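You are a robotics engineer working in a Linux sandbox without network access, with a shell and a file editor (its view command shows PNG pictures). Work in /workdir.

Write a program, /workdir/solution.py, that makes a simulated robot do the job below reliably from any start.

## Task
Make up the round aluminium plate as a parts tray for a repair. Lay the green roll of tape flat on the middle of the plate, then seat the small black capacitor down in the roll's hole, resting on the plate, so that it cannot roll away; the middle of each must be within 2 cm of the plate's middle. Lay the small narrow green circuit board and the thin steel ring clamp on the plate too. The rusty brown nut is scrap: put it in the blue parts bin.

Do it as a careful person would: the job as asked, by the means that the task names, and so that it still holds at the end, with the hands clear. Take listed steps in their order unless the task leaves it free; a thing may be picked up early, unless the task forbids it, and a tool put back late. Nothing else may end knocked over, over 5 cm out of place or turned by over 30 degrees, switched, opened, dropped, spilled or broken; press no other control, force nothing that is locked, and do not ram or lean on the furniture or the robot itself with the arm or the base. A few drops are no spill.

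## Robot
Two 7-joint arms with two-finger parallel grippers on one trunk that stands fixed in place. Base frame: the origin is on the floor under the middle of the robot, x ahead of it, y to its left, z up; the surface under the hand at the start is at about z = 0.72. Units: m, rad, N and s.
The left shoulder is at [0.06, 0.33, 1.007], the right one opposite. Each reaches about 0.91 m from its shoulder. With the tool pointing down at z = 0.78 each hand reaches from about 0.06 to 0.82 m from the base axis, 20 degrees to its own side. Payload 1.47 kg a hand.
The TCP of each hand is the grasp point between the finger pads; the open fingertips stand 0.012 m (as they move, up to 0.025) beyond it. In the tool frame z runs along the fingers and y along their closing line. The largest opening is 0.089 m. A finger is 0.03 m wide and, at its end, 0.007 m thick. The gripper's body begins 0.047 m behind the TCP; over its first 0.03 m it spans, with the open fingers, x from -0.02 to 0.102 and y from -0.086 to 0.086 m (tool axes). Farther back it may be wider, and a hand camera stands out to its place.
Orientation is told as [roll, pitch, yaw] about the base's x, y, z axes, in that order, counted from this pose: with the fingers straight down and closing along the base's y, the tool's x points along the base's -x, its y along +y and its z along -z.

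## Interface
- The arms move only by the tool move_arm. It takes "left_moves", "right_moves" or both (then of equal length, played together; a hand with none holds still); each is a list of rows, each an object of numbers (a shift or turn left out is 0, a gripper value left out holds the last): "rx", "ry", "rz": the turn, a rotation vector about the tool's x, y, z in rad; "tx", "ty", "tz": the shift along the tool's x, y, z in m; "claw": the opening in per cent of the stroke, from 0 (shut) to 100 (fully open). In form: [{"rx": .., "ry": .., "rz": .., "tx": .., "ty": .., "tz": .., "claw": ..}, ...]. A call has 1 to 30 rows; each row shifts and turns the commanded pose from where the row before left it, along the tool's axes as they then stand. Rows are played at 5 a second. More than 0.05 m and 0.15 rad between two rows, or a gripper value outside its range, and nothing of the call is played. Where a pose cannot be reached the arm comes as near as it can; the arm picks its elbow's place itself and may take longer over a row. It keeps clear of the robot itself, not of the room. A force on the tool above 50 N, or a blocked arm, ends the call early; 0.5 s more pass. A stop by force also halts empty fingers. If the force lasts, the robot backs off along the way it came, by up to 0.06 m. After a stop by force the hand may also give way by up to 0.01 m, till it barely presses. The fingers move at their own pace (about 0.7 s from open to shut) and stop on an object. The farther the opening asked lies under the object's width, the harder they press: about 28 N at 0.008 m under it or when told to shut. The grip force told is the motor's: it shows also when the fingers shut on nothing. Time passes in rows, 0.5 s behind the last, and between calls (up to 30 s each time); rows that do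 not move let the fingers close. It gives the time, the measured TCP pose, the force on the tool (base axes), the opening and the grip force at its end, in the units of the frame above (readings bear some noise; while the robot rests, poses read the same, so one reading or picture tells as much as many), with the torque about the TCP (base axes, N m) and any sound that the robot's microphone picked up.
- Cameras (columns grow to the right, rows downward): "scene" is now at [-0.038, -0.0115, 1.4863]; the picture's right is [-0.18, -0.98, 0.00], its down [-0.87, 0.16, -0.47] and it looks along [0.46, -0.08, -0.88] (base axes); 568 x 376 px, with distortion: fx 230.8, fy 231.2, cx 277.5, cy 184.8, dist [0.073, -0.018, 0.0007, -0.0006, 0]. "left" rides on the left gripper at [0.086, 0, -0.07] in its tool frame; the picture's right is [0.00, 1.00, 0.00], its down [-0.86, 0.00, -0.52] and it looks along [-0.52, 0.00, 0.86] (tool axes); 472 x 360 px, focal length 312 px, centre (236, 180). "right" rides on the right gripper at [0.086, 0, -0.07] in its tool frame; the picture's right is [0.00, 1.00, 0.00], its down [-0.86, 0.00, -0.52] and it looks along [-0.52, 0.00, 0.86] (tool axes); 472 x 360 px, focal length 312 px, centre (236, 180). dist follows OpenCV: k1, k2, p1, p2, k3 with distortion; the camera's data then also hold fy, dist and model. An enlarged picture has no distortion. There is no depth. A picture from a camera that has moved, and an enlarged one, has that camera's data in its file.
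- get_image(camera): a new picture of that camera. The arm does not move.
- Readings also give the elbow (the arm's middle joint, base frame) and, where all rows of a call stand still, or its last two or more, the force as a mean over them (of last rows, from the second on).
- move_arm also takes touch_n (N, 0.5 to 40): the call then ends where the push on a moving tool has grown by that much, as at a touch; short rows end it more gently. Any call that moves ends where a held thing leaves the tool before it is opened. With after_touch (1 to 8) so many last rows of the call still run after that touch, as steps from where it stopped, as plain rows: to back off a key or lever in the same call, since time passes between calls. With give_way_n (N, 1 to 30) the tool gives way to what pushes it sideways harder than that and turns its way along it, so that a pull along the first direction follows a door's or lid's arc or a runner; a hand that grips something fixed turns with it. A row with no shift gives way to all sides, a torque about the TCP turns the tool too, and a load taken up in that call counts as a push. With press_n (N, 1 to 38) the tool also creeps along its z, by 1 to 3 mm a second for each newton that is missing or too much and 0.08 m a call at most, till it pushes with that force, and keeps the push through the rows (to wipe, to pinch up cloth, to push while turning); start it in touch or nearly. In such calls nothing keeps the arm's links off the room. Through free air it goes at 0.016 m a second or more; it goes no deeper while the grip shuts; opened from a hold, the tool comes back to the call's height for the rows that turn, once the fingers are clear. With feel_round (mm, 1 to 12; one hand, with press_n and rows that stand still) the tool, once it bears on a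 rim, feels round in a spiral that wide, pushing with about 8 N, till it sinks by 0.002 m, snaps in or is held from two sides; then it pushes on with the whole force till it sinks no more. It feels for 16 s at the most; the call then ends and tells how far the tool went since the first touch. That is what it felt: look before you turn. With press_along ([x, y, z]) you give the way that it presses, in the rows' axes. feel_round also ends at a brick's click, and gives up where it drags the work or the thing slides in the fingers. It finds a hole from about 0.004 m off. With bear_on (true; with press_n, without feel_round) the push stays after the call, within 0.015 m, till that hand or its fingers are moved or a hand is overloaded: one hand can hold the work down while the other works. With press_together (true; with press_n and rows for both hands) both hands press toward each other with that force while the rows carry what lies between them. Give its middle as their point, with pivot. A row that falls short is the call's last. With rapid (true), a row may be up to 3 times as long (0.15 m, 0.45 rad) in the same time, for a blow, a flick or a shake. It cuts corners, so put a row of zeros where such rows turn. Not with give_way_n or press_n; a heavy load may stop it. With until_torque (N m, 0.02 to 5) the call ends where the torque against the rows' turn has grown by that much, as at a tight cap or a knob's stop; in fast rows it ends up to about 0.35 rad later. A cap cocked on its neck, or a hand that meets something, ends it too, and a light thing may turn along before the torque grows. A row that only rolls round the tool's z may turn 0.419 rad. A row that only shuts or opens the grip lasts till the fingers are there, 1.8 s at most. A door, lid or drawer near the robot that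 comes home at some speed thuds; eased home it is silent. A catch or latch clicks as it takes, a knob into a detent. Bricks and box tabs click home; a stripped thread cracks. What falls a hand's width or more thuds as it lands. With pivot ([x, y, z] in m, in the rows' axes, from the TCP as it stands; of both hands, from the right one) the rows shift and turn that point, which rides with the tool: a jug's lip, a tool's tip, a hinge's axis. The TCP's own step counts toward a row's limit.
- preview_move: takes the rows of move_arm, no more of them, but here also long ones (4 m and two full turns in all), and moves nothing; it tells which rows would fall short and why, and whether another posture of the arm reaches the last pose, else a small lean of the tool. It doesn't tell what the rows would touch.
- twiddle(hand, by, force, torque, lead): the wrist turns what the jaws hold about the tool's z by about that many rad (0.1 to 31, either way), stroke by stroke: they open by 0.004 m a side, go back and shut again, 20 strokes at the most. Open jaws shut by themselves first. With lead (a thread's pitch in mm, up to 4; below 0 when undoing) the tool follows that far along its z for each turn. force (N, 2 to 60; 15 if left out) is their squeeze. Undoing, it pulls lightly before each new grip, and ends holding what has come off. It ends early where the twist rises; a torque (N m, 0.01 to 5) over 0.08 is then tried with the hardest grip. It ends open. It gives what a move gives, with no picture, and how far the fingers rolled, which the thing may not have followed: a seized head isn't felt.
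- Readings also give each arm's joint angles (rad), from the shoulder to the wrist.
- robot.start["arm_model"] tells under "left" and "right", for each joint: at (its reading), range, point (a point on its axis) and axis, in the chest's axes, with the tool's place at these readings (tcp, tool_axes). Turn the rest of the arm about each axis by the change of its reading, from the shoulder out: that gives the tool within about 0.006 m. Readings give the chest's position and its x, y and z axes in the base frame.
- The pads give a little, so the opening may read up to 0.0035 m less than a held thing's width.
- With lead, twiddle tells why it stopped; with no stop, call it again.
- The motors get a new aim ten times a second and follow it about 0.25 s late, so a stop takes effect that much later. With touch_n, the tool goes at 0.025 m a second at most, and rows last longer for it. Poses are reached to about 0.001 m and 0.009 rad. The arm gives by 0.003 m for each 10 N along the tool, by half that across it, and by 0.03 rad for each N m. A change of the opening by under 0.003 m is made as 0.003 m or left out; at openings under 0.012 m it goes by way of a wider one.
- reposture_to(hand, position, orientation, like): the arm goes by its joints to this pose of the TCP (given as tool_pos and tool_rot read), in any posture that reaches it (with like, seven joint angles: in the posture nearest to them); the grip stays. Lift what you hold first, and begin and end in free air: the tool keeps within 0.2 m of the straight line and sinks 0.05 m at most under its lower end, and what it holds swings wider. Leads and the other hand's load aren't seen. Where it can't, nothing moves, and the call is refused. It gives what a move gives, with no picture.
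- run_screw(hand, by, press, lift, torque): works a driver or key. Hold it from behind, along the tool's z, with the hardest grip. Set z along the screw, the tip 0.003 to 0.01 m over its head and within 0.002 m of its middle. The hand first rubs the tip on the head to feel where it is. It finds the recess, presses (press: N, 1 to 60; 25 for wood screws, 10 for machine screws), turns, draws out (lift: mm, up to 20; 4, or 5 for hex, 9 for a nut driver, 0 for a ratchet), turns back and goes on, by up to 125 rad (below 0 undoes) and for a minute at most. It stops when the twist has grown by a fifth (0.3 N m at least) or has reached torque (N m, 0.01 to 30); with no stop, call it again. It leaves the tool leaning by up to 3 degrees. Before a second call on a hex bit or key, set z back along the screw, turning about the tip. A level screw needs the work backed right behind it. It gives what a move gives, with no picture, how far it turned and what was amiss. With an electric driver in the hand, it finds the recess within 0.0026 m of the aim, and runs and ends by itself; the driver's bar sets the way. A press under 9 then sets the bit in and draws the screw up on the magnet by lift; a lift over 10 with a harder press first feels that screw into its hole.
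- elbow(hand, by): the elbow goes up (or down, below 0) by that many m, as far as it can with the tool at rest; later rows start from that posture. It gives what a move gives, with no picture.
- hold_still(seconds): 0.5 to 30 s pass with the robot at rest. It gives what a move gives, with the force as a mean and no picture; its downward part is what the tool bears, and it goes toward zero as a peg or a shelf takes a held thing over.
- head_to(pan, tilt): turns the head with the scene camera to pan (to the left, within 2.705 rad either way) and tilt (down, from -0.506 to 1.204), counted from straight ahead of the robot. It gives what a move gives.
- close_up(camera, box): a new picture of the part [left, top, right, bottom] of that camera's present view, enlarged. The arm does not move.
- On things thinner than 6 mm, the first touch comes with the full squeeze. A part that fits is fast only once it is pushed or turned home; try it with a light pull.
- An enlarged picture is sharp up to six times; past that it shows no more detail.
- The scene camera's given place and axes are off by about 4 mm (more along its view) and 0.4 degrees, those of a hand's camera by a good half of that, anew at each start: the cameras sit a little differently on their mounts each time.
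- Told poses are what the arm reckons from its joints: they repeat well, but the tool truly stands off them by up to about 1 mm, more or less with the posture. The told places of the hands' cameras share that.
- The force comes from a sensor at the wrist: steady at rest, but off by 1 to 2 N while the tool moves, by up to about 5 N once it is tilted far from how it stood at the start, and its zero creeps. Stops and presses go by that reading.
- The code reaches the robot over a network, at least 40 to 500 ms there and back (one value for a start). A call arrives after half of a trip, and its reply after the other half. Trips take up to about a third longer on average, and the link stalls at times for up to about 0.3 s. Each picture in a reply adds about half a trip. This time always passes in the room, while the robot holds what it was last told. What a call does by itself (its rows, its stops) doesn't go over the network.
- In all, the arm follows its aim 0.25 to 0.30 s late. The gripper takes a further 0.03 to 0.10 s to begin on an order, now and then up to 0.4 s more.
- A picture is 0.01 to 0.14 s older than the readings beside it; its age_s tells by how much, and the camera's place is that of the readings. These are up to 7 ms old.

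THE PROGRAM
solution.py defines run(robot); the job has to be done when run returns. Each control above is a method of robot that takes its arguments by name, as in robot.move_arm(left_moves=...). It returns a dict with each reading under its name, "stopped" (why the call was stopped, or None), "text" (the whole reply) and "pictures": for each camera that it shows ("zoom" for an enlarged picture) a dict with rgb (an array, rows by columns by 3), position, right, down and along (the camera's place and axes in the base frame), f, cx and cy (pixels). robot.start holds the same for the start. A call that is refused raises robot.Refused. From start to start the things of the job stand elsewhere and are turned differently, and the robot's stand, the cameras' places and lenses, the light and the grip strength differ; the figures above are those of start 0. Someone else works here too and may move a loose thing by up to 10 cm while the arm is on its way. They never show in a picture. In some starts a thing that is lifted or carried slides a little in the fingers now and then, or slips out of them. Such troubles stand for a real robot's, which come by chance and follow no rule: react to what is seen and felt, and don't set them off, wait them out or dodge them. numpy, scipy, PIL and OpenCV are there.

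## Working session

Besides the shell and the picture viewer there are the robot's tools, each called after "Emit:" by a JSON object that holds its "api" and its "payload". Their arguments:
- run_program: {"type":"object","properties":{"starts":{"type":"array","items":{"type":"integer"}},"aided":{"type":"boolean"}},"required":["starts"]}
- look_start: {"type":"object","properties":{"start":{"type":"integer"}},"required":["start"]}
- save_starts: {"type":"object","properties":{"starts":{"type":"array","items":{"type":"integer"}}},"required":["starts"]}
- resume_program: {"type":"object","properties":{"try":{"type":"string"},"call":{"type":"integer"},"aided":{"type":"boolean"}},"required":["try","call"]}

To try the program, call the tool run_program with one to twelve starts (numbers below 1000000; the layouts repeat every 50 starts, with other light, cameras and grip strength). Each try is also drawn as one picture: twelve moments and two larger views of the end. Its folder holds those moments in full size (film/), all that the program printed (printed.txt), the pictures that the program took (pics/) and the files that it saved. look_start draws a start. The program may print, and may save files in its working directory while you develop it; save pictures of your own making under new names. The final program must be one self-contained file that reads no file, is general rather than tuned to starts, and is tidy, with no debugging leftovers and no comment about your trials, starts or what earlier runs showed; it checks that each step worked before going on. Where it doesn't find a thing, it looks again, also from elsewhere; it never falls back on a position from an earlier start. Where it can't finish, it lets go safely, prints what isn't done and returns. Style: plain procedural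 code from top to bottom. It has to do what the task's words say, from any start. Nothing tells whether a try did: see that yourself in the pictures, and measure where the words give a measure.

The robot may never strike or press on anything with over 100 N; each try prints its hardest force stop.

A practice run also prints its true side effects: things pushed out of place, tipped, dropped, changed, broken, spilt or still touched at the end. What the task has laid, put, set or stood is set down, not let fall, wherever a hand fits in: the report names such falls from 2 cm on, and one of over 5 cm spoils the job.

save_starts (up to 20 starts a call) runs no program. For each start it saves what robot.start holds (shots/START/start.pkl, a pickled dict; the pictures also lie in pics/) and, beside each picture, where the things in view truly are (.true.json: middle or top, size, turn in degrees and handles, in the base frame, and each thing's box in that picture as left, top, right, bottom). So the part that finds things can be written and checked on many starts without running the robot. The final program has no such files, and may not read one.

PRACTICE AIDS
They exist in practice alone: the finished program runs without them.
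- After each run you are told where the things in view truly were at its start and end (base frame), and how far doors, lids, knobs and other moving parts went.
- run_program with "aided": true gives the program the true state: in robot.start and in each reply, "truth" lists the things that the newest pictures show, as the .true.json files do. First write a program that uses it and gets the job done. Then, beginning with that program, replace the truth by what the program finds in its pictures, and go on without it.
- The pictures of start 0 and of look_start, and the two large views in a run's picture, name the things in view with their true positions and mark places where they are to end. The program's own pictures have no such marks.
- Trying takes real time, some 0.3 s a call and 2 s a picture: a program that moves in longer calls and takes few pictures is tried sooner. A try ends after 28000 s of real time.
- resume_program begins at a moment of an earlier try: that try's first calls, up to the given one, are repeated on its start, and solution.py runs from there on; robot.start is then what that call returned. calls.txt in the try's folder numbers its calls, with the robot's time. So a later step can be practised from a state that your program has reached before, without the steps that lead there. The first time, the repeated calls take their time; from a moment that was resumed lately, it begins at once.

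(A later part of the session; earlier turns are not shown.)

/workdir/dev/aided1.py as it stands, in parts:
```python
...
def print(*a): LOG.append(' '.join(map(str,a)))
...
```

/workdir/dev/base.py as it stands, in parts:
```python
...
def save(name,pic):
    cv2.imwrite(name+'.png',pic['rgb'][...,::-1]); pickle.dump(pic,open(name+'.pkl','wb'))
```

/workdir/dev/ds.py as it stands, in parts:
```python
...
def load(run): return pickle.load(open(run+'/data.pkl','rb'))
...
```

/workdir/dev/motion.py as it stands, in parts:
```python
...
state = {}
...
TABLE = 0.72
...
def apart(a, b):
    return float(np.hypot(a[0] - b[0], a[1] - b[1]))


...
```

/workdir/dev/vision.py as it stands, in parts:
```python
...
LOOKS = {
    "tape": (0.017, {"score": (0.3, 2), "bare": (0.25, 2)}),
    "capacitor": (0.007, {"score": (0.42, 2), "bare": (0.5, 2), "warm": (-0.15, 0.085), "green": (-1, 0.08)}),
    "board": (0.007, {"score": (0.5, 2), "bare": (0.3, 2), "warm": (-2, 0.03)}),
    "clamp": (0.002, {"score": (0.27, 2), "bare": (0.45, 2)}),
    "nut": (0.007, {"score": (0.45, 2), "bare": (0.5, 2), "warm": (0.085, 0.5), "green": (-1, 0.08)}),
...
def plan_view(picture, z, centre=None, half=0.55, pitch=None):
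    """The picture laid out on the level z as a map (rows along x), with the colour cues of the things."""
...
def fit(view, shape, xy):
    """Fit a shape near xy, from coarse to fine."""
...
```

```bash
cd /workdir && cat dev/motion.py dev/debug.py build.py odd.py
```

```text
"""Make up the aluminium plate as a parts tray and put the scrap nut in the bin.

The head camera finds things roughly, and a hand camera finds each again just before it is
picked. Heights are found by touch. After every step the plate or the bin is inspected from
above, and whatever is not as it should be is done again.
"""
import cv2
import numpy as np
from scipy.spatial.transform import Rotation

state = {}

# ---------------------------------------------------------------- moving the arms
TABLE = 0.72
TOOL_DOWN = np.diag([-1.0, 1.0, -1.0])
SIDE = {"left": 1.0, "right": -1.0}
SHOULDER = {"left": np.array([0.06, 0.33, 1.007]), "right": np.array([0.06, -0.33, 1.007])}
STROKE = 0.089
FINGER_HALF = 0.015


def unit(angle):
    return np.array([np.cos(angle), np.sin(angle)])


def wrap(angle, period=2 * np.pi):
    return (angle + period / 2) % period - period / 2


def at(xy, z):
    return np.array([xy[0], xy[1], z])


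def apart(a, b):
    return float(np.hypot(a[0] - b[0], a[1] - b[1]))


def axes(yaw, lean=0.0, roll=0.0):
    """Tool axes. The hand camera trails the yaw; a positive lean swings the fingers to its side."""
    return Rotation.from_euler("xyz", [roll, lean, yaw]).as_matrix() @ TOOL_DOWN


def tip_length(opening):
    """How far the fingertips stand beyond the TCP at this opening."""
    return float(np.interp(opening, [0.0, 0.013, 0.022, 0.04, 0.053, 0.071, 0.089],
                           [0.0246, 0.0254, 0.0254, 0.0242, 0.0225, 0.0184, 0.0124]))


def tip_depth(opening, lean):
    """How far the lowest corner of the fingertips hangs under the TCP."""
    return tip_length(opening) * np.cos(lean) + FINGER_HALF * abs(np.sin(lean))


def bearing(hand, xy):
    return np.arctan2(xy[1] - SHOULDER[hand][1], xy[0] - SHOULDER[hand][0])


def twist(hand, xy, yaw):
    """How far the hand is turned outward from the line between its shoulder and xy."""
    return SIDE[hand] * (yaw - bearing(hand, xy))


def yaws_for(hand, xy, first, step):
    """The yaws first + n * step that keep the last joint off its ends."""
    yaws = first + step * np.arange(-round(13 / step), round(13 / step))
    return [yaw for yaw in yaws if 0.25 < twist(hand, xy, yaw) < 4.3]


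def in_reach(hand, position, yaw, lean):
    """Whether the wrist lies well inside the arm's range."""
    z = axes(yaw, lean)[:, 2]
    to_shoulder = SHOULDER[hand] - (position - 0.247 * z)
    along = to_shoulder @ z
    across = np.linalg.norm(to_shoulder - along * z)
    return np.hypot(along, across - 0.076) < 0.632 and across > 0.188


def tool_pose(hand):
    roll, lean, yaw = state["reading"][hand + "_tool_rot"]
    position = np.array(state["reading"][hand + "_tool_pos"])
    middle = bearing(hand, position) + SIDE[hand] * 2.1
    return position, middle + wrap(yaw - middle), lean, roll


def opening_of(hand):
    return state["reading"][hand + "_gripper_width"]


def claw(opening):
    return float(np.clip(100 * opening / STROKE, 0, 100))


def play(robot, hand, rows, **options):
    """Play rows, in as many calls as it takes; returns why the arm stopped early, or None."""
    for first in range(0, len(rows), 30):
        state["reading"] = robot.move_arm(**{hand + "_moves": rows[first:first + 30]}, **options)
        if state["reading"]["stopped"]:
            return state["reading"]["stopped"]
    return None


def rows_through(hand, poses):
    position, yaw, lean, roll = tool_pose(hand)
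    frame = axes(yaw, lean, roll)
    rows = []
    for goal, yaw, lean in poses:
        goal_frame = axes(yaw, lean)
        turn = Rotation.from_matrix(frame.T @ goal_frame).as_rotvec()
        values = [*turn, *(frame.T @ (goal - position))]
        rows.append({key: float(value) for key, value in zip(("rx", "ry", "rz", "tx", "ty", "tz"), values)})
        position, frame = goal, goal_frame
    return rows


def move(robot, hand, goal, yaw=None, lean=None, opening=None, step=0.04):
    """Go along a line that bends round the shoulder, easing in and out; True if the hand got there."""
    start, yaw0, lean0, roll0 = tool_pose(hand)
    yaw = yaw0 if yaw is None else yaw
    lean = lean0 if lean is None else lean
    turn = np.linalg.norm([yaw - yaw0, lean - lean0, roll0])
    count = int(np.ceil(max(np.linalg.norm(goal - start) / step, turn / 0.13, 1)))
    paces = np.ones(count) if count < 3 else np.r_[0.5, np.ones(count - 1), 0.5]
    shoulder = SHOULDER[hand][:2]
    nearest = min(0.22, apart(start, shoulder), apart(goal, shoulder))
    poses = []
    for share in np.cumsum(paces) / paces.sum():
        point = start + share * (goal - start)
        point[:2] = shoulder + (point[:2] - shoulder) * max(1.0, nearest / apart(point, shoulder))
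        poses.append((point, yaw0 + share * (yaw - yaw0), lean0 + share * (lean - lean0)))
    rows = rows_through(hand, poses)
    if opening is not None:
        rows[0]["claw"] = claw(opening)
    stopped = play(robot, hand, rows)
    position, yaw1, lean1, _ = tool_pose(hand)
    if stopped or np.linalg.norm(position - goal) >= 0.005 or np.hypot(yaw1 - yaw, lean1 - lean) >= 0.04: log('   MOVE', hand, goal.round(3), round(yaw,2), round(lean,2), 'got', position, round(yaw1,2), lean1, stopped, state['reading'][hand+'_joint angles'])  #DBG
    return not stopped and np.linalg.norm(position - goal) < 0.005 and np.hypot(yaw1 - yaw, lean1 - lean) < 0.04


def rise(robot, hand, z, **options):
    position = tool_pose(hand)[0]
    return position[2] > z - 0.002 or move(robot, hand, at(position, z), **options)


def set_fingers(robot, hand, opening):
    play(robot, hand, [{"claw": claw(opening)}])


def feel_down(robot, hand, xy, z):
    """Sink onto xy, slowly from just over the height z; returns the TCP's height at the touch, or None."""
    position, yaw, lean, _ = tool_pose(hand)
    heights = np.r_[np.arange(position[2] - 0.001, z + 0.0035, -0.004), np.arange(z + 0.003, z - 0.007, -0.001)]
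    poses = [(at(xy, height), yaw, lean) for height in heights if height < position[2]]
    stopped = play(robot, hand, rows_through(hand, poses), touch_n=3.0)
    if stopped and 'changed by as much' not in stopped: log('   FEEL', stopped)  #DBG
    return tool_pose(hand)[0][2] if stopped else None


def park(robot, hand):
    """Lift the hand to its own side, out of the head's view of the bench, with the elbow up."""
    position = np.array([0.42, 0.48 * SIDE[hand], TABLE + 0.42])
    yaw = bearing(hand, position) + SIDE[hand] * 0.6
    posture = [-0.4, -0.2, 0.0, 1.8, 0.0, 1.5, -2.55]
    rise(robot, hand, TABLE + 0.2)
    arrived = move(robot, hand, position, yaw, 0.0, STROKE)
    if not arrived or np.abs(np.subtract(state["reading"][hand + "_joint angles"], posture)).max() > 1.2:
        log('   reposture', hand, state["reading"][hand + "_joint angles"])  #DBG
        try:
            state["reading"] = robot.reposture_to(hand=hand, position=position.tolist(),
                                                  orientation=[0.0, 0.0, float(yaw)], like=posture)
            log('     ->', state["reading"][hand + "_joint angles"], state['reading']['stopped'])  #DBG
        except robot.Refused:
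            log('   refused')  #DBG
            pass
    state["out"].discard(hand)


def travel(robot, hand, goal, yaw, lean):
    """Bring an empty hand to a pose over the bench, with the other hand out of its way."""
    for other in state["out"] - {hand}:
        park(robot, other)
    for fresh in (False, True):
        if fresh or abs(state["reading"][hand + "_joint angles"][0]) > 2.2:
            park(robot, hand)
        state["out"].add(hand)
        position = tool_pose(hand)[0]
        clear = TABLE + (0.2 if passes_bin(position, goal) else 0.1)
        rise(robot, hand, clear)
        if goal[2] < clear and passes_bin(position, goal):
            move(robot, hand, at(goal, clear), yaw, lean, STROKE)
        if move(robot, hand, goal, yaw, lean, STROKE):
            return True
    return False


def passes_bin(start, goal):
    """Whether a hand on the way from start to goal comes near the bin."""
    the_bin = state["things"].get("bin")
    return the_bin is not None and min(apart(point, the_bin["xy"]) for point in np.linspace(start, goal, 12)) < 0.26


import pickle, traceback
LOG=[]; DATA=[]; TRUE={}; NOTES=[]
NAMES={'tape':'insulating tape','capacitor':'small black capacitor','board':'green circuit board','clamp':'steel neck clamp','nut':'rusty nut','plate':'aluminium plate','bin':'salvage bin'}
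def log(*a): LOG.append(' '.join(map(str,a)).replace('np.float64','').replace('array',''))
def spy(r):
    for t in r.get('truth') or []:
        for k,n in NAMES.items():
            if t['name']==n:
                old=TRUE.get(k); TRUE[k]=t
                if old and apart(old['centre'],t['centre'])>0.004 and k not in state.get('touched',()): log('    (truth: %s moved %s -> %s tilt %s)'%(k,old['centre'],t['centre'],t['tilt']))
                if k!=state.get('hold',{}).get('name'): state.setdefault('touched',set()).discard(k)
    if 'hold' in state: state.setdefault('touched',set()).add(state['hold']['name'])
    return r
def keep(camera,pic): DATA.append(dict(camera=camera,at=len(LOG),pic={k:(v.astype(np.uint8) if k=='clear' else v) for k,v in pic.items()},truth=dict(TRUE),plate=state['things'].get('plate',{}).get('xy'),found=[]))
def note(name,pic,found):
    for d in DATA[::-1]:
        if d['pic']['rgb'] is pic['rgb']: d['found'].append((name,[{k:v for k,v in f.items() if k!='view'} for f in found])); break
def err(name):
    if name not in TRUE: return ''
    t=state['things'][name]; e=t['xy']-TRUE[name]['centre'][:2]
    if name=='clamp': e=e+0.0033*unit(t['yaw'])
    return 'e%.1f'%(1000*np.linalg.norm(e))
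_run=run
def run(robot):
    try: _run(robot)
    except Exception: log(traceback.format_exc()); print(traceback.format_exc())
    log('END',sorted(state['done']),'t=%.0f'%state['reading']['time_s'],{h:(round(float(m[0]),2),(m[1]*1000).round(1)) for h,m in state['mounts'].items()})
    pickle.dump(DATA,open('data.pkl','wb')); open('log.txt','w').write('\n'.join(LOG)+'\n')
import sys,re
src=''.join(open('/workdir/dev/%s.py'%n).read() for n in('motion','vision','job'))
if sys.argv[1:]==['final']:
    src=''.join(l for l in src.splitlines(True) if '#DBG' not in l)
    src=re.sub(r'spy\((robot\..*)\)(\["pictures"\]\[camera\])',r'\1\2',src); src=re.sub(r'spy\((robot\..*)\)\n',r'\1\n',src)
    assert 'spy' not in src and 'log(' not in src.replace('np.log(','')
else: src+=open('/workdir/dev/debug.py').read()
open('/workdir/solution.py','w').write(src); compile(src,'solution.py','exec'); print(len(src.splitlines()),'lines')
import sys,glob,re
for run in sorted(glob.glob('/workdir/runs/'+sys.argv[1]+'*')):
    try: L=open(run+'/log.txt').read().splitlines()
    except FileNotFoundError: print(run,'no log'); continue
    print('==',run.split('/')[-1],L[-1][:60], 'tries',sum(' try ' in l for l in L))
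    for i,l in enumerate(L):
        e=[float(x) for x in re.findall(r"\be(\d+\.\d)",l)]
        m=re.search(r'touch (\S+) mm',l); mv=re.search(r'moved (\S+) mm',l); c=re.search(r'cost (\S+)',l)
        bad=('!!' in l or 'MOVE' in l or 'FEEL' in l or 'search' in l or 'not seen' in l or 'refused' in l or 'no grasp' in l or 'Error' in l or 'File' in l
             or (e and max(e)>(25 if l.startswith('survey') else 4.5)) or (m and (m[1]=='None' or abs(float(m[1]))>2)) or (mv and float(mv[1])>2) or (c and float(c[1])>2.5)
             or re.search(r'try [3-9]',l) or re.search(r'^(tape|cap|board|clamp).* try 2',l))
        if bad: print('  ',l.strip()[:260])
```

```bash
cd /workdir && sed -n 215,240p dev/job.py && python3 odd.py 011
```

```text
        for yaw in yaws_for(hand, part["xy"], square, np.pi / 24):
            skew = abs(wrap(yaw - square, period)) if period else 0.0
            lug = abs(np.sin(yaw - square)) if name == "clamp" else 0.0
            for shift in (0.0, 0.007, -0.007) if skew < most_skew + 0.01 else ():
                xy = part["xy"] + shift * unit(yaw)
                for lean in np.arange(0.0, 0.95, 0.05):
                    slope = max(np.tan(lean), 1e-3)
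                    inset = min(FINGER_HALF, 0.5 * (height - clear) * (1 / slope - slope))
                    corner = axes(yaw, lean) @ [-FINGER_HALF, 0, tip_length(width)]
                    position = at(xy + inset * unit(yaw), part["floor"] + clear) - corner
                    if in_reach(hand, position, yaw, lean) and in_reach(hand, position + [0, 0, HOVER], yaw, lean):
                        break
                else:
                    continue
                wrist = twist(hand, xy, yaw)
                across = width / np.cos(skew) + min(2 * FINGER_HALF, height * (1 / slope + slope)) * np.tan(skew)
                opening = across + 0.012 * lug + (0.02 if name == "tape" else 0.014)
                if opening > STROKE + 0.004 or (lean > 0.3 and wrist > 1.5 and (hand == "right" or wrist < 2.85)):
                    continue
                marks = finger_marks(xy, yaw, opening)
                clutter = (sample(part["view"], "seen", marks) - sample(part["view"], "bare", marks)).mean()
                failures = sum(apart(place, part["xy"]) < 0.01 and abs(wrap(yaw - tried, np.pi)) < 0.4 for place, tried in state["failed"])
                price = (cost + 2 * skew + 2 * lean + 0.1 * wrist + max(0.0, lug - 0.5) + 60 * abs(shift) + 1.5 * clutter
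                         + 150 * overlap(marks, others, 0.003) + crowding(position, yaw, lean) + 0.5 * failures)
                yield {"name": name, "hand": hand, "position": position, "yaw": yaw, "lean": lean, "width": width,
                       "clear": clear, "opening": min(opening, STROKE), "cost": price}
== 011_start67 END ['board', 'capacitor', 'clamp', 'nut', 'tape'] t=270 {'l tries 6
== 011_start68 END ['board', 'capacitor', 'clamp', 'nut', 'tape'] t=326 {'l tries 7
   plate e4.3 {'tape': (0.99, 0.003, 'e4.0'), 'board': (0.99, 0.066, 'e4.7'), 'clamp': (0.7, 0.066, 'e3.7')} ['board', 'capacitor', 'clamp', 'tape']
   again nut 0.84 moved 3.3 mm 0.54 e5.6
   again nut 0.85 moved 3.2 mm 0.50 e5.8
   again nut 0.84 moved 2.7 mm 0.33 e5.5
   again nut 0.85 moved 3.0 mm 0.54 e5.8
   again nut 0.85 moved 3.0 mm 0.36 e6.0
   again nut 0.85 moved 3.2 mm 0.50 e6.1
   again nut 0.85 moved 3.2 mm 0.51 e6.2
   again nut 0.85 moved 3.4 mm 0.52 e6.3
   nut try 3 t=259
   lower nut touch 2.7 mm 0.0209
== 011_start70 END ['board', 'capacitor', 'clamp', 'nut', 'tape'] t=211 {'l tries 5
   lower nut touch 2.1 mm 0.0208
== 011_start71 END ['board', 'capacitor', 'clamp', 'nut', 'tape'] t=257 {'l tries 7
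   again board 0.85 moved 56.0 mm 0.05 e1.9
   again nut 0.84 moved 3.7 mm 0.63 e5.2
   again nut 0.83 moved 3.9 mm 0.60 e5.4
   again nut 0.83 moved 3.4 mm 0.53 e4.6
   again nut 0.82 moved 3.2 mm 0.57 e4.4
   again nut 0.83 moved 3.3 mm 0.52 e4.6
   again nut 0.83 moved 3.2 mm 0.53 e4.4
   again nut 0.82 moved 3.9 mm 0.50 e5.1
   again nut 0.82 moved 3.7 mm 0.52 e5.0
   nut try 3 t=198
   again nut 0.85 moved 3.1 mm 0.56 e4.3
   again nut 0.86 moved 3.2 mm 0.57 e4.3
== 011_start72 END ['board', 'capacitor', 'clamp', 'nut', 'tape'] t=243 {'l tries 6
   again nut 0.83 moved 3.7 mm 0.54 e4.8
== 011_start73 END ['board', 'capacitor', 'clamp', 'nut', 'tape'] t=279 {'l tries 6
   search board
== 011_start74 END ['board', 'capacitor', 'clamp', 'nut', 'tape'] t=238 {'l tries 7
   again tape 0.79 moved 59.0 mm 0.00 e2.2
   MOVE left [0.433 0.045 0.779] 2.8 -0.0 got [0.4681 0.0493 0.7792] 2.8 0.004 stopped in row 10 (left hand): the held thing left the tool; the commanded pose is now the measured one [0.808, 0.386, -0.206, 2.145, 0.134, 0.62, 0.168]
   !! LOST board [0.4681 0.0493 0.7792] stopped in row 10 (left hand): the held thing left the tool; the commanded pose is now the measured one
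   board try 2 t=115
   FEEL stopped in row 14 (left hand): the held thing left the tool; the commanded pose is now the measured one
   !! LOST board [0.408  0.0499 0.7538] stopped in row 14 (left hand): the held thing left the tool; the commanded pose is now the measured one
== 011_start75 END ['board', 'capacitor', 'clamp', 'nut', 'tape'] t=281 {'l tries 7
   again nut 0.79 moved 2.6 mm 0.44 e3.6
   again nut 0.78 moved 3.9 mm 0.59 e4.5
   again nut 0.78 moved 3.3 mm 0.45 e4.0
   MOVE left [0.716 0.223 0.779] 0.39 0.0 got [0.7166 0.2235 0.7796] 0.39 0.0 stopped in row 5 (left hand): the held thing left the tool; the commanded pose is now the measured one [0.201, 0.89, -0.059, 1.267, 0.059, 0.984, -2.627]
   !! grip failed 0.0115 stopped in row 5 (left hand): the held thing left the tool; the commanded pose is now the measured one
   !! LOST nut [0.7166 0.2235 0.7796] stopped in row 5 (left hand): the held thing left the tool; the commanded pose is now the measured one
   nut try 3 t=226
== 011_start76 END ['board', 'capacitor', 'clamp', 'nut', 'tape'] t=239 {'l tries 6
== 011_start77 END ['board', 'capacitor', 'clamp', 'nut', 'tape'] t=198 {'l tries 5
== 011_start78 END ['board', 'capacitor', 'clamp', 'nut', 'tape'] t=238 {'l tries 6
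   again nut 0.81 moved 3.9 mm 0.52 e5.3
== 011_start79 END ['board', 'capacitor', 'clamp', 'nut', 'tape'] t=276 {'l tries 6
   lower tape touch 4.8 mm 0.06
   lower tape touch 4.5 mm 0.06
   again capacitor 0.64 moved 55.4 mm 0.06 e0.3
```

```bash
cd /workdir && cat > dev/nutev.py <<'EOF'
import sys,pickle,glob,numpy as np
exec(open('/workdir/dev/motion.py').read()); exec(open('/workdir/dev/vision.py').read())
def note(*a): pass
name=sys.argv[2]
for run in sorted(glob.glob('/workdir/runs/'+sys.argv[1]+'*')):
    D=pickle.load(open(run+'/data.pkl','rb'))
    print(run)
    for i,d in enumerate(D):
        if d['camera']=='scene': continue
        for n,fs in d['found']:
            if n!=name or name not in d['truth']: continue
            t=d['truth'][name]
            state['things']={'plate':{'xy':d['plate']}} if d['plate'] is not None else {}
            p=dict(d['pic'],clear=d['pic']['clear'].astype(np.float32))
            c=np.array(t['centre'][:2])
            v=plan_view(p,TABLE+.007,c,0.07)
            a=fit(v,name,c); b=fit(v,'upright '+name,c)
            ray=np.array(t['centre'])-p['position']
            print('  ',i,d['camera'],'dist %.2f inc %.0f'%(np.linalg.norm(ray),np.degrees(np.arccos(-ray[2]/np.linalg.norm(ray)))),'flat %.2f e%.1f  up %.2f e%.1f  d %.2f'%(a['score'],1000*apart(a['xy'],c),b['score'],1000*apart(b['xy'],c),b['score']-a['score']),'z',t['centre'][2],t['tilt'])
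EOF
python3 dev/nutev.py 011_start7[0-5] nut
```

```text
/workdir/runs/011_start70
   33 right dist 0.21 inc 28 flat 0.85 e0.8  up 0.71 e2.0  d -0.14 z 0.726 0
   34 right dist 0.15 inc 37 flat 0.82 e0.8  up 0.83 e4.0  d 0.01 z 0.726 0
/workdir/runs/011_start71
   34 left dist 0.20 inc 25 flat 0.90 e1.7  up 0.68 e5.2  d -0.22 z 0.726 0
   35 left dist 0.14 inc 37 flat 0.82 e1.8  up 0.83 e5.2  d 0.00 z 0.726 0
   36 left dist 0.20 inc 26 flat 0.92 e2.0  up 0.69 e5.5  d -0.23 z 0.726 0
   37 left dist 0.14 inc 37 flat 0.83 e1.9  up 0.83 e5.4  d 0.00 z 0.726 0
   38 left dist 0.20 inc 26 flat 0.91 e1.7  up 0.73 e3.7  d -0.18 z 0.726 0
   39 left dist 0.14 inc 37 flat 0.82 e1.2  up 0.83 e4.7  d 0.01 z 0.726 0
   40 left dist 0.20 inc 26 flat 0.90 e1.4  up 0.70 e4.8  d -0.20 z 0.726 0
   41 left dist 0.14 inc 36 flat 0.82 e1.3  up 0.82 e4.5  d 0.00 z 0.726 0
   42 left dist 0.20 inc 26 flat 0.91 e1.6  up 0.69 e5.0  d -0.21 z 0.726 0
   43 left dist 0.14 inc 37 flat 0.83 e0.9  up 0.83 e4.4  d 0.00 z 0.726 0
   44 left dist 0.20 inc 26 flat 0.90 e1.3  up 0.70 e5.1  d -0.21 z 0.726 0
   45 left dist 0.14 inc 37 flat 0.82 e1.0  up 0.83 e4.6  d 0.01 z 0.726 0
   46 left dist 0.20 inc 26 flat 0.91 e1.4  up 0.70 e4.8  d -0.21 z 0.726 0
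   47 left dist 0.14 inc 37 flat 0.82 e1.4  up 0.83 e5.2  d 0.01 z 0.726 0
   48 left dist 0.20 inc 26 flat 0.91 e1.4  up 0.74 e3.6  d -0.17 z 0.726 0
   49 left dist 0.14 inc 37 flat 0.82 e1.3  up 0.83 e5.1  d 0.01 z 0.726 0
   50 left dist 0.20 inc 25 flat 0.84 e2.6  up 0.63 e4.8  d -0.22 z 0.726 0
   51 left dist 0.20 inc 26 flat 0.82 e2.2  up 0.61 e6.3  d -0.21 z 0.726 0
   52 left dist 0.14 inc 37 flat 0.84 e2.1  up 0.85 e5.9  d 0.00 z 0.726 0
   54 right dist 0.20 inc 25 flat 0.91 e1.3  up 0.63 e5.1  d -0.28 z 0.726 0
   55 right dist 0.15 inc 36 flat 0.85 e0.7  up 0.85 e4.3  d 0.01 z 0.726 0
   56 right dist 0.21 inc 26 flat 0.91 e1.2  up 0.71 e2.4  d -0.19 z 0.726 0
   57 right dist 0.15 inc 36 flat 0.86 e0.9  up 0.86 e4.3  d -0.00 z 0.726 0
   58 right dist 0.21 inc 26 flat 0.91 e1.8  up 0.71 e2.9  d -0.20 z 0.726 0
   59 right dist 0.15 inc 36 flat 0.86 e2.7  up 0.85 e6.2  d -0.01 z 0.726 0
/workdir/runs/011_start72
   32 right dist 0.21 inc 30 flat 0.86 e1.0  up 0.78 e3.3  d -0.08 z 0.726 0
   33 left dist 0.21 inc 26 flat 0.85 e1.1  up 0.62 e4.9  d -0.22 z 0.726 0
   34 left dist 0.15 inc 36 flat 0.83 e1.1  up 0.83 e4.8  d 0.00 z 0.726 0
   35 left dist 0.21 inc 26 flat 0.85 e1.1  up 0.64 e4.9  d -0.21 z 0.726 0
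   36 left dist 0.15 inc 37 flat 0.83 e1.1  up 0.83 e4.7  d -0.00 z 0.726 0
   38 right dist 0.20 inc 26 flat 0.88 e1.3  up 0.75 e2.7  d -0.13 z 0.726 0
   39 right dist 0.14 inc 37 flat 0.84 e0.6  up 0.85 e4.2  d 0.01 z 0.726 0
/workdir/runs/011_start73
   45 left dist 0.21 inc 28 flat 0.94 e0.6  up 0.81 e3.4  d -0.13 z 0.726 0
   46 left dist 0.15 inc 36 flat 0.89 e0.7  up 0.87 e4.5  d -0.01 z 0.726 0
   48 right dist 0.20 inc 25 flat 0.89 e0.7  up 0.65 e4.7  d -0.25 z 0.726 0
   49 right dist 0.14 inc 36 flat 0.85 e0.3  up 0.86 e3.8  d 0.01 z 0.726 0
/workdir/runs/011_start74
   38 left dist 0.21 inc 28 flat 0.85 e1.5  up 0.71 e3.0  d -0.14 z 0.726 0
   39 left dist 0.15 inc 36 flat 0.78 e1.1  up 0.79 e3.9  d 0.01 z 0.726 0
   41 right dist 0.20 inc 25 flat 0.86 e1.5  up 0.61 e3.8  d -0.25 z 0.726 0
   42 right dist 0.14 inc 36 flat 0.85 e1.1  up 0.85 e3.4  d -0.00 z 0.726 0
/workdir/runs/011_start75
   32 left dist 0.20 inc 26 flat 0.86 e1.1  up 0.72 e2.2  d -0.13 z 0.726 0
   33 left dist 0.15 inc 38 flat 0.76 e0.4  up 0.79 e3.8  d 0.02 z 0.726 0
   34 left dist 0.20 inc 26 flat 0.86 e0.7  up 0.72 e1.8  d -0.14 z 0.726 0
   35 left dist 0.14 inc 37 flat 0.76 e0.9  up 0.78 e4.6  d 0.01 z 0.726 0
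   36 left dist 0.20 inc 27 flat 0.84 e0.9  up 0.71 e2.6  d -0.13 z 0.726 0
   37 left dist 0.14 inc 38 flat 0.76 e0.6  up 0.77 e4.2  d 0.02 z 0.726 0
   38 left dist 0.20 inc 27 flat 0.86 e0.7  up 0.73 e2.1  d -0.13 z 0.726 0
   39 left dist 0.14 inc 37 flat 0.77 e0.8  up 0.78 e4.3  d 0.01 z 0.726 0
   40 left dist 0.20 inc 27 flat 0.77 e1.5  up 0.81 e1.3  d 0.04 z 0.73 90
   41 left dist 0.14 inc 38 flat 0.77 e3.9  up 0.78 e0.9  d 0.01 z 0.73 90
   42 left dist 0.20 inc 26 flat 0.78 e1.5  up 0.83 e1.3  d 0.05 z 0.73 90
   43 left dist 0.14 inc 38 flat 0.78 e3.7  up 0.79 e1.4  d 0.01 z 0.73 90
   44 left dist 0.20 inc 26 flat 0.77 e1.2  up 0.81 e1.1  d 0.04 z 0.73 90
   45 left dist 0.14 inc 38 flat 0.76 e3.9  up 0.79 e1.1  d 0.02 z 0.73 90
   46 left dist 0.20 inc 26 flat 0.49 e1.3  up 0.67 e0.4  d 0.18 z 0.73 90
   47 left dist 0.14 inc 38 flat 0.40 e4.8  up 0.67 e0.4  d 0.28 z 0.73 90
   49 right dist 0.20 inc 26 flat 0.49 e0.6  up 0.79 e0.6  d 0.30 z 0.73 90
   50 right dist 0.15 inc 38 flat 0.42 e4.3  up 0.76 e1.7  d 0.34 z 0.73 90
```

```bash
cd /workdir && python3 dev/nutev.py 01[01]_ capacitor | awk '/dist/{print $6, $(NF-3), $NF}' | sort -k1,1n -k2,2n | awk '{b=int($1/6)*6; if(!(b in mn)||$2<mn[b])mn[b]=$2; if(!(b in mx)||$2>mx[b])mx[b]=$2; n[b]++} END{for(b in n) print b,n[b],mn[b],mx[b]}' | sort -n; python3 dev/nutev.py 01[01]_ nut | awk '/dist/{print $6, $(NF-3), $NF}' | awk '{b=int($1/6)*6" "$3; if(!(b in mn)||$2<mn[b])mn[b]=$2; if(!(b in mx)||$2>mx[b])mx[b]=$2; n[b]++} END{for(b in n) print b,n[b],mn[b],mx[b]}' | sort -n; sed -n 1,30p runs/011_start73/log.txt
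```

```text
18 2 -0.27 -0.18
24 28 -0.41 -0.09
30 2 -0.35 -0.33
36 26 -0.34 -0.15
42 1 -0.47 -0.47
54 1 -0.22 -0.22
18 0 5 -0.28 -0.15
18 180 1 -0.29 -0.29
24 0 73 -0.28 -0.12
24 180 1 -0.19 -0.19
24 90 5 0.04 0.30
30 0 5 -0.10 0.01
36 0 63 -0.05 0.03
36 180 1 -0.02 -0.02
36 90 5 0.01 0.34
48 0 1 -0.09 -0.09
   reposture left [0.846, -0.524, -0.883, 1.799, -0.4, 1.682, -2.157]
     -> [-0.361, -0.267, -0.024, 1.82, -0.009, 1.588, -2.534] None
survey {'bin': (([ 0.494, -0.393]), 0.89, 'e13.0'), 'plate': (([ 0.436, -0.07 ]), 0.8, 'e13.2'), 'tape': (([0.35 , 0.255]), 0.96, 'e13.7'), 'clamp': (([0.612, 0.13 ]), 0.59, 'e14.1'), 'nut': (([0.53 , 0.275]), 0.94, 'e14.9'), 'capacitor': (([0.436, 0.302]), 0.79, 'e15.5')}
  bin e0.8 area mm2 0
  plate e0.6 {} []
tape try 1 t=30
    hover tape 0.97 e0.6 ('left', 'yaw 0.13 lean 0.00 cost 0.03 open 0.082 w 0.062')
    again tape 0.99 moved 0.4 mm 0.00 e0.9
  floor 0.7202333333333333 0.72 [0.01, 0.049, 0.188, 2.859, -0.031, 0.239, -2.786]
  width 0.0619 22.0 ahead 0.0000
    (truth: tape moved [0.351, 0.269, 0.729] -> [0.438, -0.057, 0.763] tilt 0)
  lower tape touch 0.0 mm 0.0619
    hole black 0.00
  plate e1.1 {'tape': (0.98, 0.001, 'e0.8')} ['tape']
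capacitor try 1 t=62
    hover capacitor 0.82 e1.0 ('left', 'yaw 0.88 lean 0.00 cost 0.09 open 0.036 w 0.022')
    again capacitor 0.70 moved 0.4 mm 0.02 e0.8
  floor 0.7197266666666666 0.72 [-0.143, 0.199, 0.162, 2.585, -0.093, 0.36, -2.161]
  width 0.0221 22.8 ahead -0.0001
    (truth: capacitor moved [0.438, 0.317, 0.728] -> [0.436, -0.057, 0.761] tilt 0)
    hole 0.42 off 1.1 e1.1
  lower capacitor touch -0.3 mm 0.0221
    hole black 0.47
  plate e0.6 {'tape': (0.99, 0.001, 'e0.7')} ['capacitor', 'tape']
board try 1 t=93
  search board
survey {}
    hover board 0.99 e1.2 ('right', 'yaw -1.87 lean 0.20 cost 0.63 open 0.034 w 0.020')
    again board 0.99 moved 0.3 mm 0.00 e1.4
  floor 0.7202103222231795 0.72 [0.52, 1.164, -0.297, 0.929, 0.51, 0.991, -1.114]
```

```bash
cd /workdir && cat > dev/show.py <<'EOF'
import sys,pickle,numpy as np
from PIL import Image
run=sys.argv[1]; D=pickle.load(open('/workdir/runs/'+run+'/data.pkl','rb'))
name=sys.argv[2]
for i,d in enumerate(D):
    for n,fs in d['found']:
        if n==name:
            t=d['truth'].get(name)
            for f in fs:
                e=np.linalg.norm(f['xy']-t['centre'][:2]) if t else 0
                if e<0.04 or len(sys.argv)>3: print(i,d['camera'],d['at'],f['shape'],f['xy'].round(3),'e%.1f'%(1000*e),{k:round(float(f[k]),2) for k in('score','bare','warm','green')})
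EOF
python3 dev/show.py 011_start73 board; python3 - <<'EOF'
import pickle
from PIL import Image
D=pickle.load(open('/workdir/runs/011_start73/data.pkl','rb'))
Image.fromarray(D[4]['pic']['rgb']).save('/workdir/v/a.png')
print([ (i,d['camera']) for i,d in enumerate(D)][:40])
EOF
```

```text
1 scene 2 board [ 0.726 -0.046] e13.0 {'score': 0.33, 'bare': 0.89, 'warm': -0.09, 'green': 0.17}
3 scene 2 board [ 0.728 -0.046] e13.1 {'score': 0.44, 'bare': 0.89, 'warm': -0.09, 'green': 0.19}
3 scene 2 board [ 0.738 -0.011] e23.8 {'score': 0.22, 'bare': 0.94, 'warm': -0.03, 'green': 0.11}
4 scene 2 board [ 0.727 -0.046] e13.3 {'score': 0.48, 'bare': 0.89, 'warm': -0.08, 'green': 0.2}
23 scene 26 board [ 0.726 -0.046] e12.8 {'score': 0.33, 'bare': 0.9, 'warm': -0.09, 'green': 0.18}
25 scene 26 board [ 0.728 -0.046] e13.3 {'score': 0.45, 'bare': 0.89, 'warm': -0.08, 'green': 0.2}
25 scene 26 board [ 0.738 -0.011] e23.9 {'score': 0.22, 'bare': 0.94, 'warm': -0.03, 'green': 0.11}
26 scene 26 board [ 0.727 -0.046] e13.3 {'score': 0.48, 'bare': 0.89, 'warm': -0.08, 'green': 0.2}
34 left 27 board [ 0.727 -0.033] e1.1 {'score': 0.84, 'bare': 0.86, 'warm': -0.11, 'green': 0.38}
34 left 27 board [ 0.718 -0.062] e30.8 {'score': 0.47, 'bare': 0.5, 'warm': -0.1, 'green': 0.24}
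34 left 27 board [0.738 0.003] e37.2 {'score': 0.4, 'bare': 0.91, 'warm': -0.09, 'green': 0.21}
35 right 27 board [ 0.729 -0.032] e1.2 {'score': 0.99, 'bare': 0.85, 'warm': -0.35, 'green': 1.0}
35 right 27 board [0.739 0.002] e36.8 {'score': 0.47, 'bare': 0.92, 'warm': -0.3, 'green': 0.56}
35 right 27 board [ 0.719 -0.062] e30.2 {'score': 0.51, 'bare': 0.47, 'warm': -0.32, 'green': 0.61}
36 right 28 board [ 0.729 -0.032] e1.4 {'score': 0.99, 'bare': 0.85, 'warm': -0.34, 'green': 0.99}
36 right 28 board [ 0.719 -0.063] e31.2 {'score': 0.54, 'bare': 0.54, 'warm': -0.29, 'green': 0.67}
36 right 28 board [0.74  0.002] e37.1 {'score': 0.49, 'bare': 0.91, 'warm': -0.34, 'green': 0.56}
39 right 33 board [ 0.504 -0.079] e0.5 {'score': 1.0, 'bare': 1.0, 'warm': -0.16, 'green': 0.46}
39 right 33 board [ 0.513 -0.049] e31.8 {'score': 0.51, 'bare': 0.92, 'warm': -0.15, 'green': 0.27}
39 right 33 board [ 0.494 -0.11 ] e32.7 {'score': 0.51, 'bare': 0.93, 'warm': -0.14, 'green': 0.26}
44 left 42 board [ 0.503 -0.078] e0.7 {'score': 0.99, 'bare': 1.0, 'warm': -0.15, 'green': 0.42}
44 left 42 board [ 0.493 -0.111] e33.5 {'score': 0.48, 'bare': 0.91, 'warm': -0.14, 'green': 0.23}
44 left 42 board [ 0.513 -0.048] e32.6 {'score': 0.5, 'bare': 0.91, 'warm': -0.13, 'green': 0.25}
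54 right 60 board [ 0.503 -0.078] e1.3 {'score': 1.0, 'bare': 1.0, 'warm': -0.17, 'green': 0.48}
54 right 60 board [ 0.513 -0.048] e32.5 {'score': 0.52, 'bare': 0.92, 'warm': -0.16, 'green': 0.29}
54 right 60 board [ 0.493 -0.11 ] e32.1 {'score': 0.51, 'bare': 0.92, 'warm': -0.15, 'green': 0.26}
[(0, 'scene'), (1, 'scene'), (2, 'scene'), (3, 'scene'), (4, 'scene'), (5, 'scene'), (6, 'scene'), (7, 'scene'), (8, 'scene'), (9, 'right'), (10, 'right'), (11, 'right'), (12, 'left'), (13, 'left'), (14, 'scene'), (15, 'left'), (16, 'left'), (17, 'left'), (18, 'left'), (19, 'left'), (20, 'left'), (21, 'left'), (22, 'scene'), (23, 'scene'), (24, 'scene'), (25, 'scene'), (26, 'scene'), (27, 'scene'), (28, 'scene'), (29, 'scene'), (30, 'scene'), (31, 'left'), (32, 'left'), (33, 'left'), (34, 'left'), (35, 'right'), (36, 'right'), (37, 'scene'), (38, 'right'), (39, 'right')]
```

View /workdir/v/a.png

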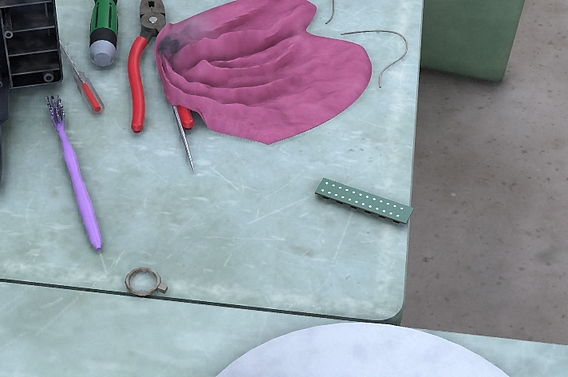

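```bash
cd /workdir && cat > dev/margins.py <<'EOF'
import sys,pickle,glob,numpy as np
exec(open('/workdir/dev/motion.py').read()); exec(open('/workdir/dev/vision.py').read())
from collections import defaultdict
TP=defaultdict(list); FP=defaultdict(list)
for run in sorted(glob.glob('/workdir/runs/'+sys.argv[1]+'*')):
    try: D=pickle.load(open(run+'/data.pkl','rb'))
    except FileNotFoundError: continue
    best=defaultdict(float)
    for i,d in enumerate(D):
        cam='scene' if d['camera']=='scene' else 'hand'
        for n,fs in d['found']:
            t=d['truth'].get(n)
            if not t: continue
            for f in fs:
                e=np.linalg.norm(f['xy']-t['centre'][:2])
                ok=all(lo<f[m]<hi for m,(lo,hi) in LOOKS[n][1].items() if m!='score')
                if e<(0.025 if cam=='scene' else .012) and ok: best[(n,cam,d['at'] if cam=='scene' else i)]=max(best[(n,cam,d['at'] if cam=='scene' else i)],f['score'])
                elif e>0.06 and ok: FP[n,cam].append((round(f['score'],2),run[-11:],i,f['xy'].round(2).tolist()))
    for (n,cam,i),s in best.items(): TP[n,cam].append((round(s,2),run[-11:],i))
for k in sorted(TP):
    print(k,LOOKS[k[0]][1]['score'][0],'n',len(TP[k]),'TP',sorted(TP[k])[:4]); print('     FP',sorted(FP[k])[::-1][:4])
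EOF
python3 dev/margins.py '0[01][0-9]_'
```

```text
Traceback (most recent call last):
  File "/workdir/dev/margins.py", line 10, in <module>
    cam='scene' if d['camera']=='scene' else 'hand'
                   ~^^^^^^^^^^
KeyError: 'camera'
```

```bash
cd /workdir && python3 dev/margins.py '01[0-9]_'
```

```text
('bin', 'hand') 0.4 n 48 TP [(0.8, '010_start16', 8), (0.83, '010_start15', 8), (0.83, '010_start15', 41), (0.84, '/010_start6', 8)]
     FP [(0.42, '011_start77', 36, [0.42, -0.29]), (0.42, '011_start71', 62, [0.47, -0.28]), (0.42, '011_start71', 9, [0.47, -0.28]), (0.41, '010_start11', 8, [0.39, -0.24])]
('bin', 'scene') 0.4 n 48 TP [(0.48, '/010_start8', 53), (0.5, '010_start11', 62), (0.56, '011_start68', 73), (0.57, '/010_start6', 59)]
     FP [(0.48, '011_start77', 1, [0.42, -0.29]), (0.41, '011_start71', 1, [0.46, -0.28]), (0.33, '011_start75', 1, [0.48, -0.25]), (0.33, '010_start13', 1, [0.29, -0.25])]
('board', 'hand') 0.5 n 126 TP [(0.82, '011_start71', 25), (0.84, '011_start73', 34), (0.85, '011_start71', 23), (0.89, '011_start74', 27)]
     FP [(0.26, '011_start73', 31, [0.22, 0.63]), (0.25, '011_start73', 34, [0.45, -0.08]), (0.25, '011_start72', 23, [0.67, -0.07]), (0.25, '011_start71', 22, [0.67, 0.01])]
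('board', 'scene') 0.5 n 25 TP [(0.48, '011_start73', 2), (0.48, '011_start73', 26), (0.54, '011_start72', 2), (0.69, '011_start68', 2)]
     FP [(0.41, '010_start16', 5, [0.27, 0.57]), (0.4, '011_start71', 5, [0.26, 0.57]), (0.39, '011_start68', 5, [0.25, 0.56]), (0.39, '011_start67', 7, [0.95, 0.29])]
('capacitor', 'hand') 0.42 n 59 TP [(0.58, '/010_start0', 20), (0.59, '/010_start0', 19), (0.59, '010_start12', 16), (0.6, '/010_start8', 17)]
     FP [(0.39, '011_start79', 20, [0.19, 0.4]), (0.38, '011_start79', 20, [0.19, 0.4]), (0.38, '010_start11', 19, [0.17, 0.43]), (0.38, '010_start11', 19, [0.17, 0.43])]
('capacitor', 'scene') 0.42 n 24 TP [(0.51, '010_start19', 2), (0.59, '011_start74', 2), (0.59, '011_start75', 2), (0.63, '011_start70', 0)]
     FP [(0.49, '010_start15', 5, [0.18, 0.53]), (0.44, '011_start75', 5, [0.16, 0.3]), (0.42, '/010_start7', 5, [0.16, 0.32]), (0.41, '011_start75', 5, [0.16, 0.3])]
('clamp', 'hand') 0.27 n 98 TP [(0.49, '010_start31', 35), (0.51, '010_start19', 42), (0.54, '011_start76', 41), (0.57, '010_start31', 45)]
     FP [(0.17, '011_start79', 30, [0.44, 0.5]), (0.17, '/010_start0', 29, [0.61, -0.02]), (0.15, '010_start33', 26, [0.86, 0.16]), (0.15, '010_start15', 26, [0.45, 0.33])]
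('clamp', 'scene') 0.27 n 24 TP [(0.52, '011_start72', 2), (0.53, '011_start76', 0), (0.56, '010_start31', 0), (0.56, '011_start68', 2)]
     FP [(0.22, '011_start77', 7, [0.95, 0.59]), (0.22, '010_start13', 7, [0.93, 0.53]), (0.22, '/010_start8', 7, [0.97, 0.5]), (0.21, '011_start79', 7, [0.94, 0.59])]
('nut', 'hand') 0.45 n 160 TP [(0.5, '/010_start6', 32), (0.66, '011_start75', 46), (0.68, '011_start75', 47), (0.73, '011_start67', 32)]
     FP [(0.41, '011_start75', 44, [0.85, 0.23]), (0.4, '011_start75', 40, [0.85, 0.23]), (0.32, '011_start77', 32, [0.21, 0.44]), (0.31, '011_start73', 48, [0.47, 0.0])]
('nut', 'scene') 0.45 n 24 TP [(0.82, '011_start67', 2), (0.83, '010_start13', 0), (0.85, '011_start77', 2), (0.86, '/010_start8', 2)]
     FP [(0.47, '011_start70', 5, [0.2, 0.47]), (0.47, '010_start15', 5, [0.18, 0.52]), (0.45, '011_start72', 4, [0.79, 0.13]), (0.44, '011_start76', 7, [0.95, 0.3])]
('plate', 'hand') 0.4 n 146 TP [(0.56, '/010_start7', 21), (0.56, '011_start74', 26), (0.57, '010_start11', 43), (0.58, '010_start11', 9)]
     FP [(0.13, '011_start76', 30, [0.3, -0.07]), (0.12, '/010_start0', 42, [0.34, 0.14]), (0.09, '011_start74', 31, [0.23, -0.02]), (0.07, '011_start78', 43, [0.3, -0.2])]
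('plate', 'scene') 0.4 n 97 TP [(0.47, '010_start33', 39), (0.52, '010_start13', 28), (0.53, '010_start11', 34), (0.53, '011_start75', 30)]
     FP [(0.31, '011_start75', 24, [0.34, 0.36]), (0.28, '011_start76', 24, [0.36, 0.31]), (0.25, '011_start70', 14, [0.63, 0.14]), (0.22, '010_start13', 23, [0.53, 0.11])]
('tape', 'hand') 0.3 n 203 TP [(0.33, '010_start11', 13), (0.4, '010_start31', 23), (0.41, '010_start16', 20), (0.42, '011_start73', 19)]
     FP [(0.12, '011_start78', 44, [0.33, -0.02]), (0.12, '011_start74', 27, [0.48, 0.07]), (0.12, '010_start31', 30, [0.37, 0.01]), (0.12, '010_start19', 42, [0.45, 0.05])]
('tape', 'scene') 0.3 n 24 TP [(0.85, '010_start33', 2), (0.88, '011_start67', 2), (0.9, '010_start12', 2), (0.91, '/010_start6', 2)]
     FP [(0.14, '011_start67', 4, [0.7, 0.13]), (0.14, '011_start67', 4, [0.67, 0.13]), (0.14, '010_start15', 5, [0.16, 0.55]), (0.13, '011_start79', 7, [0.93, 0.35])]
```

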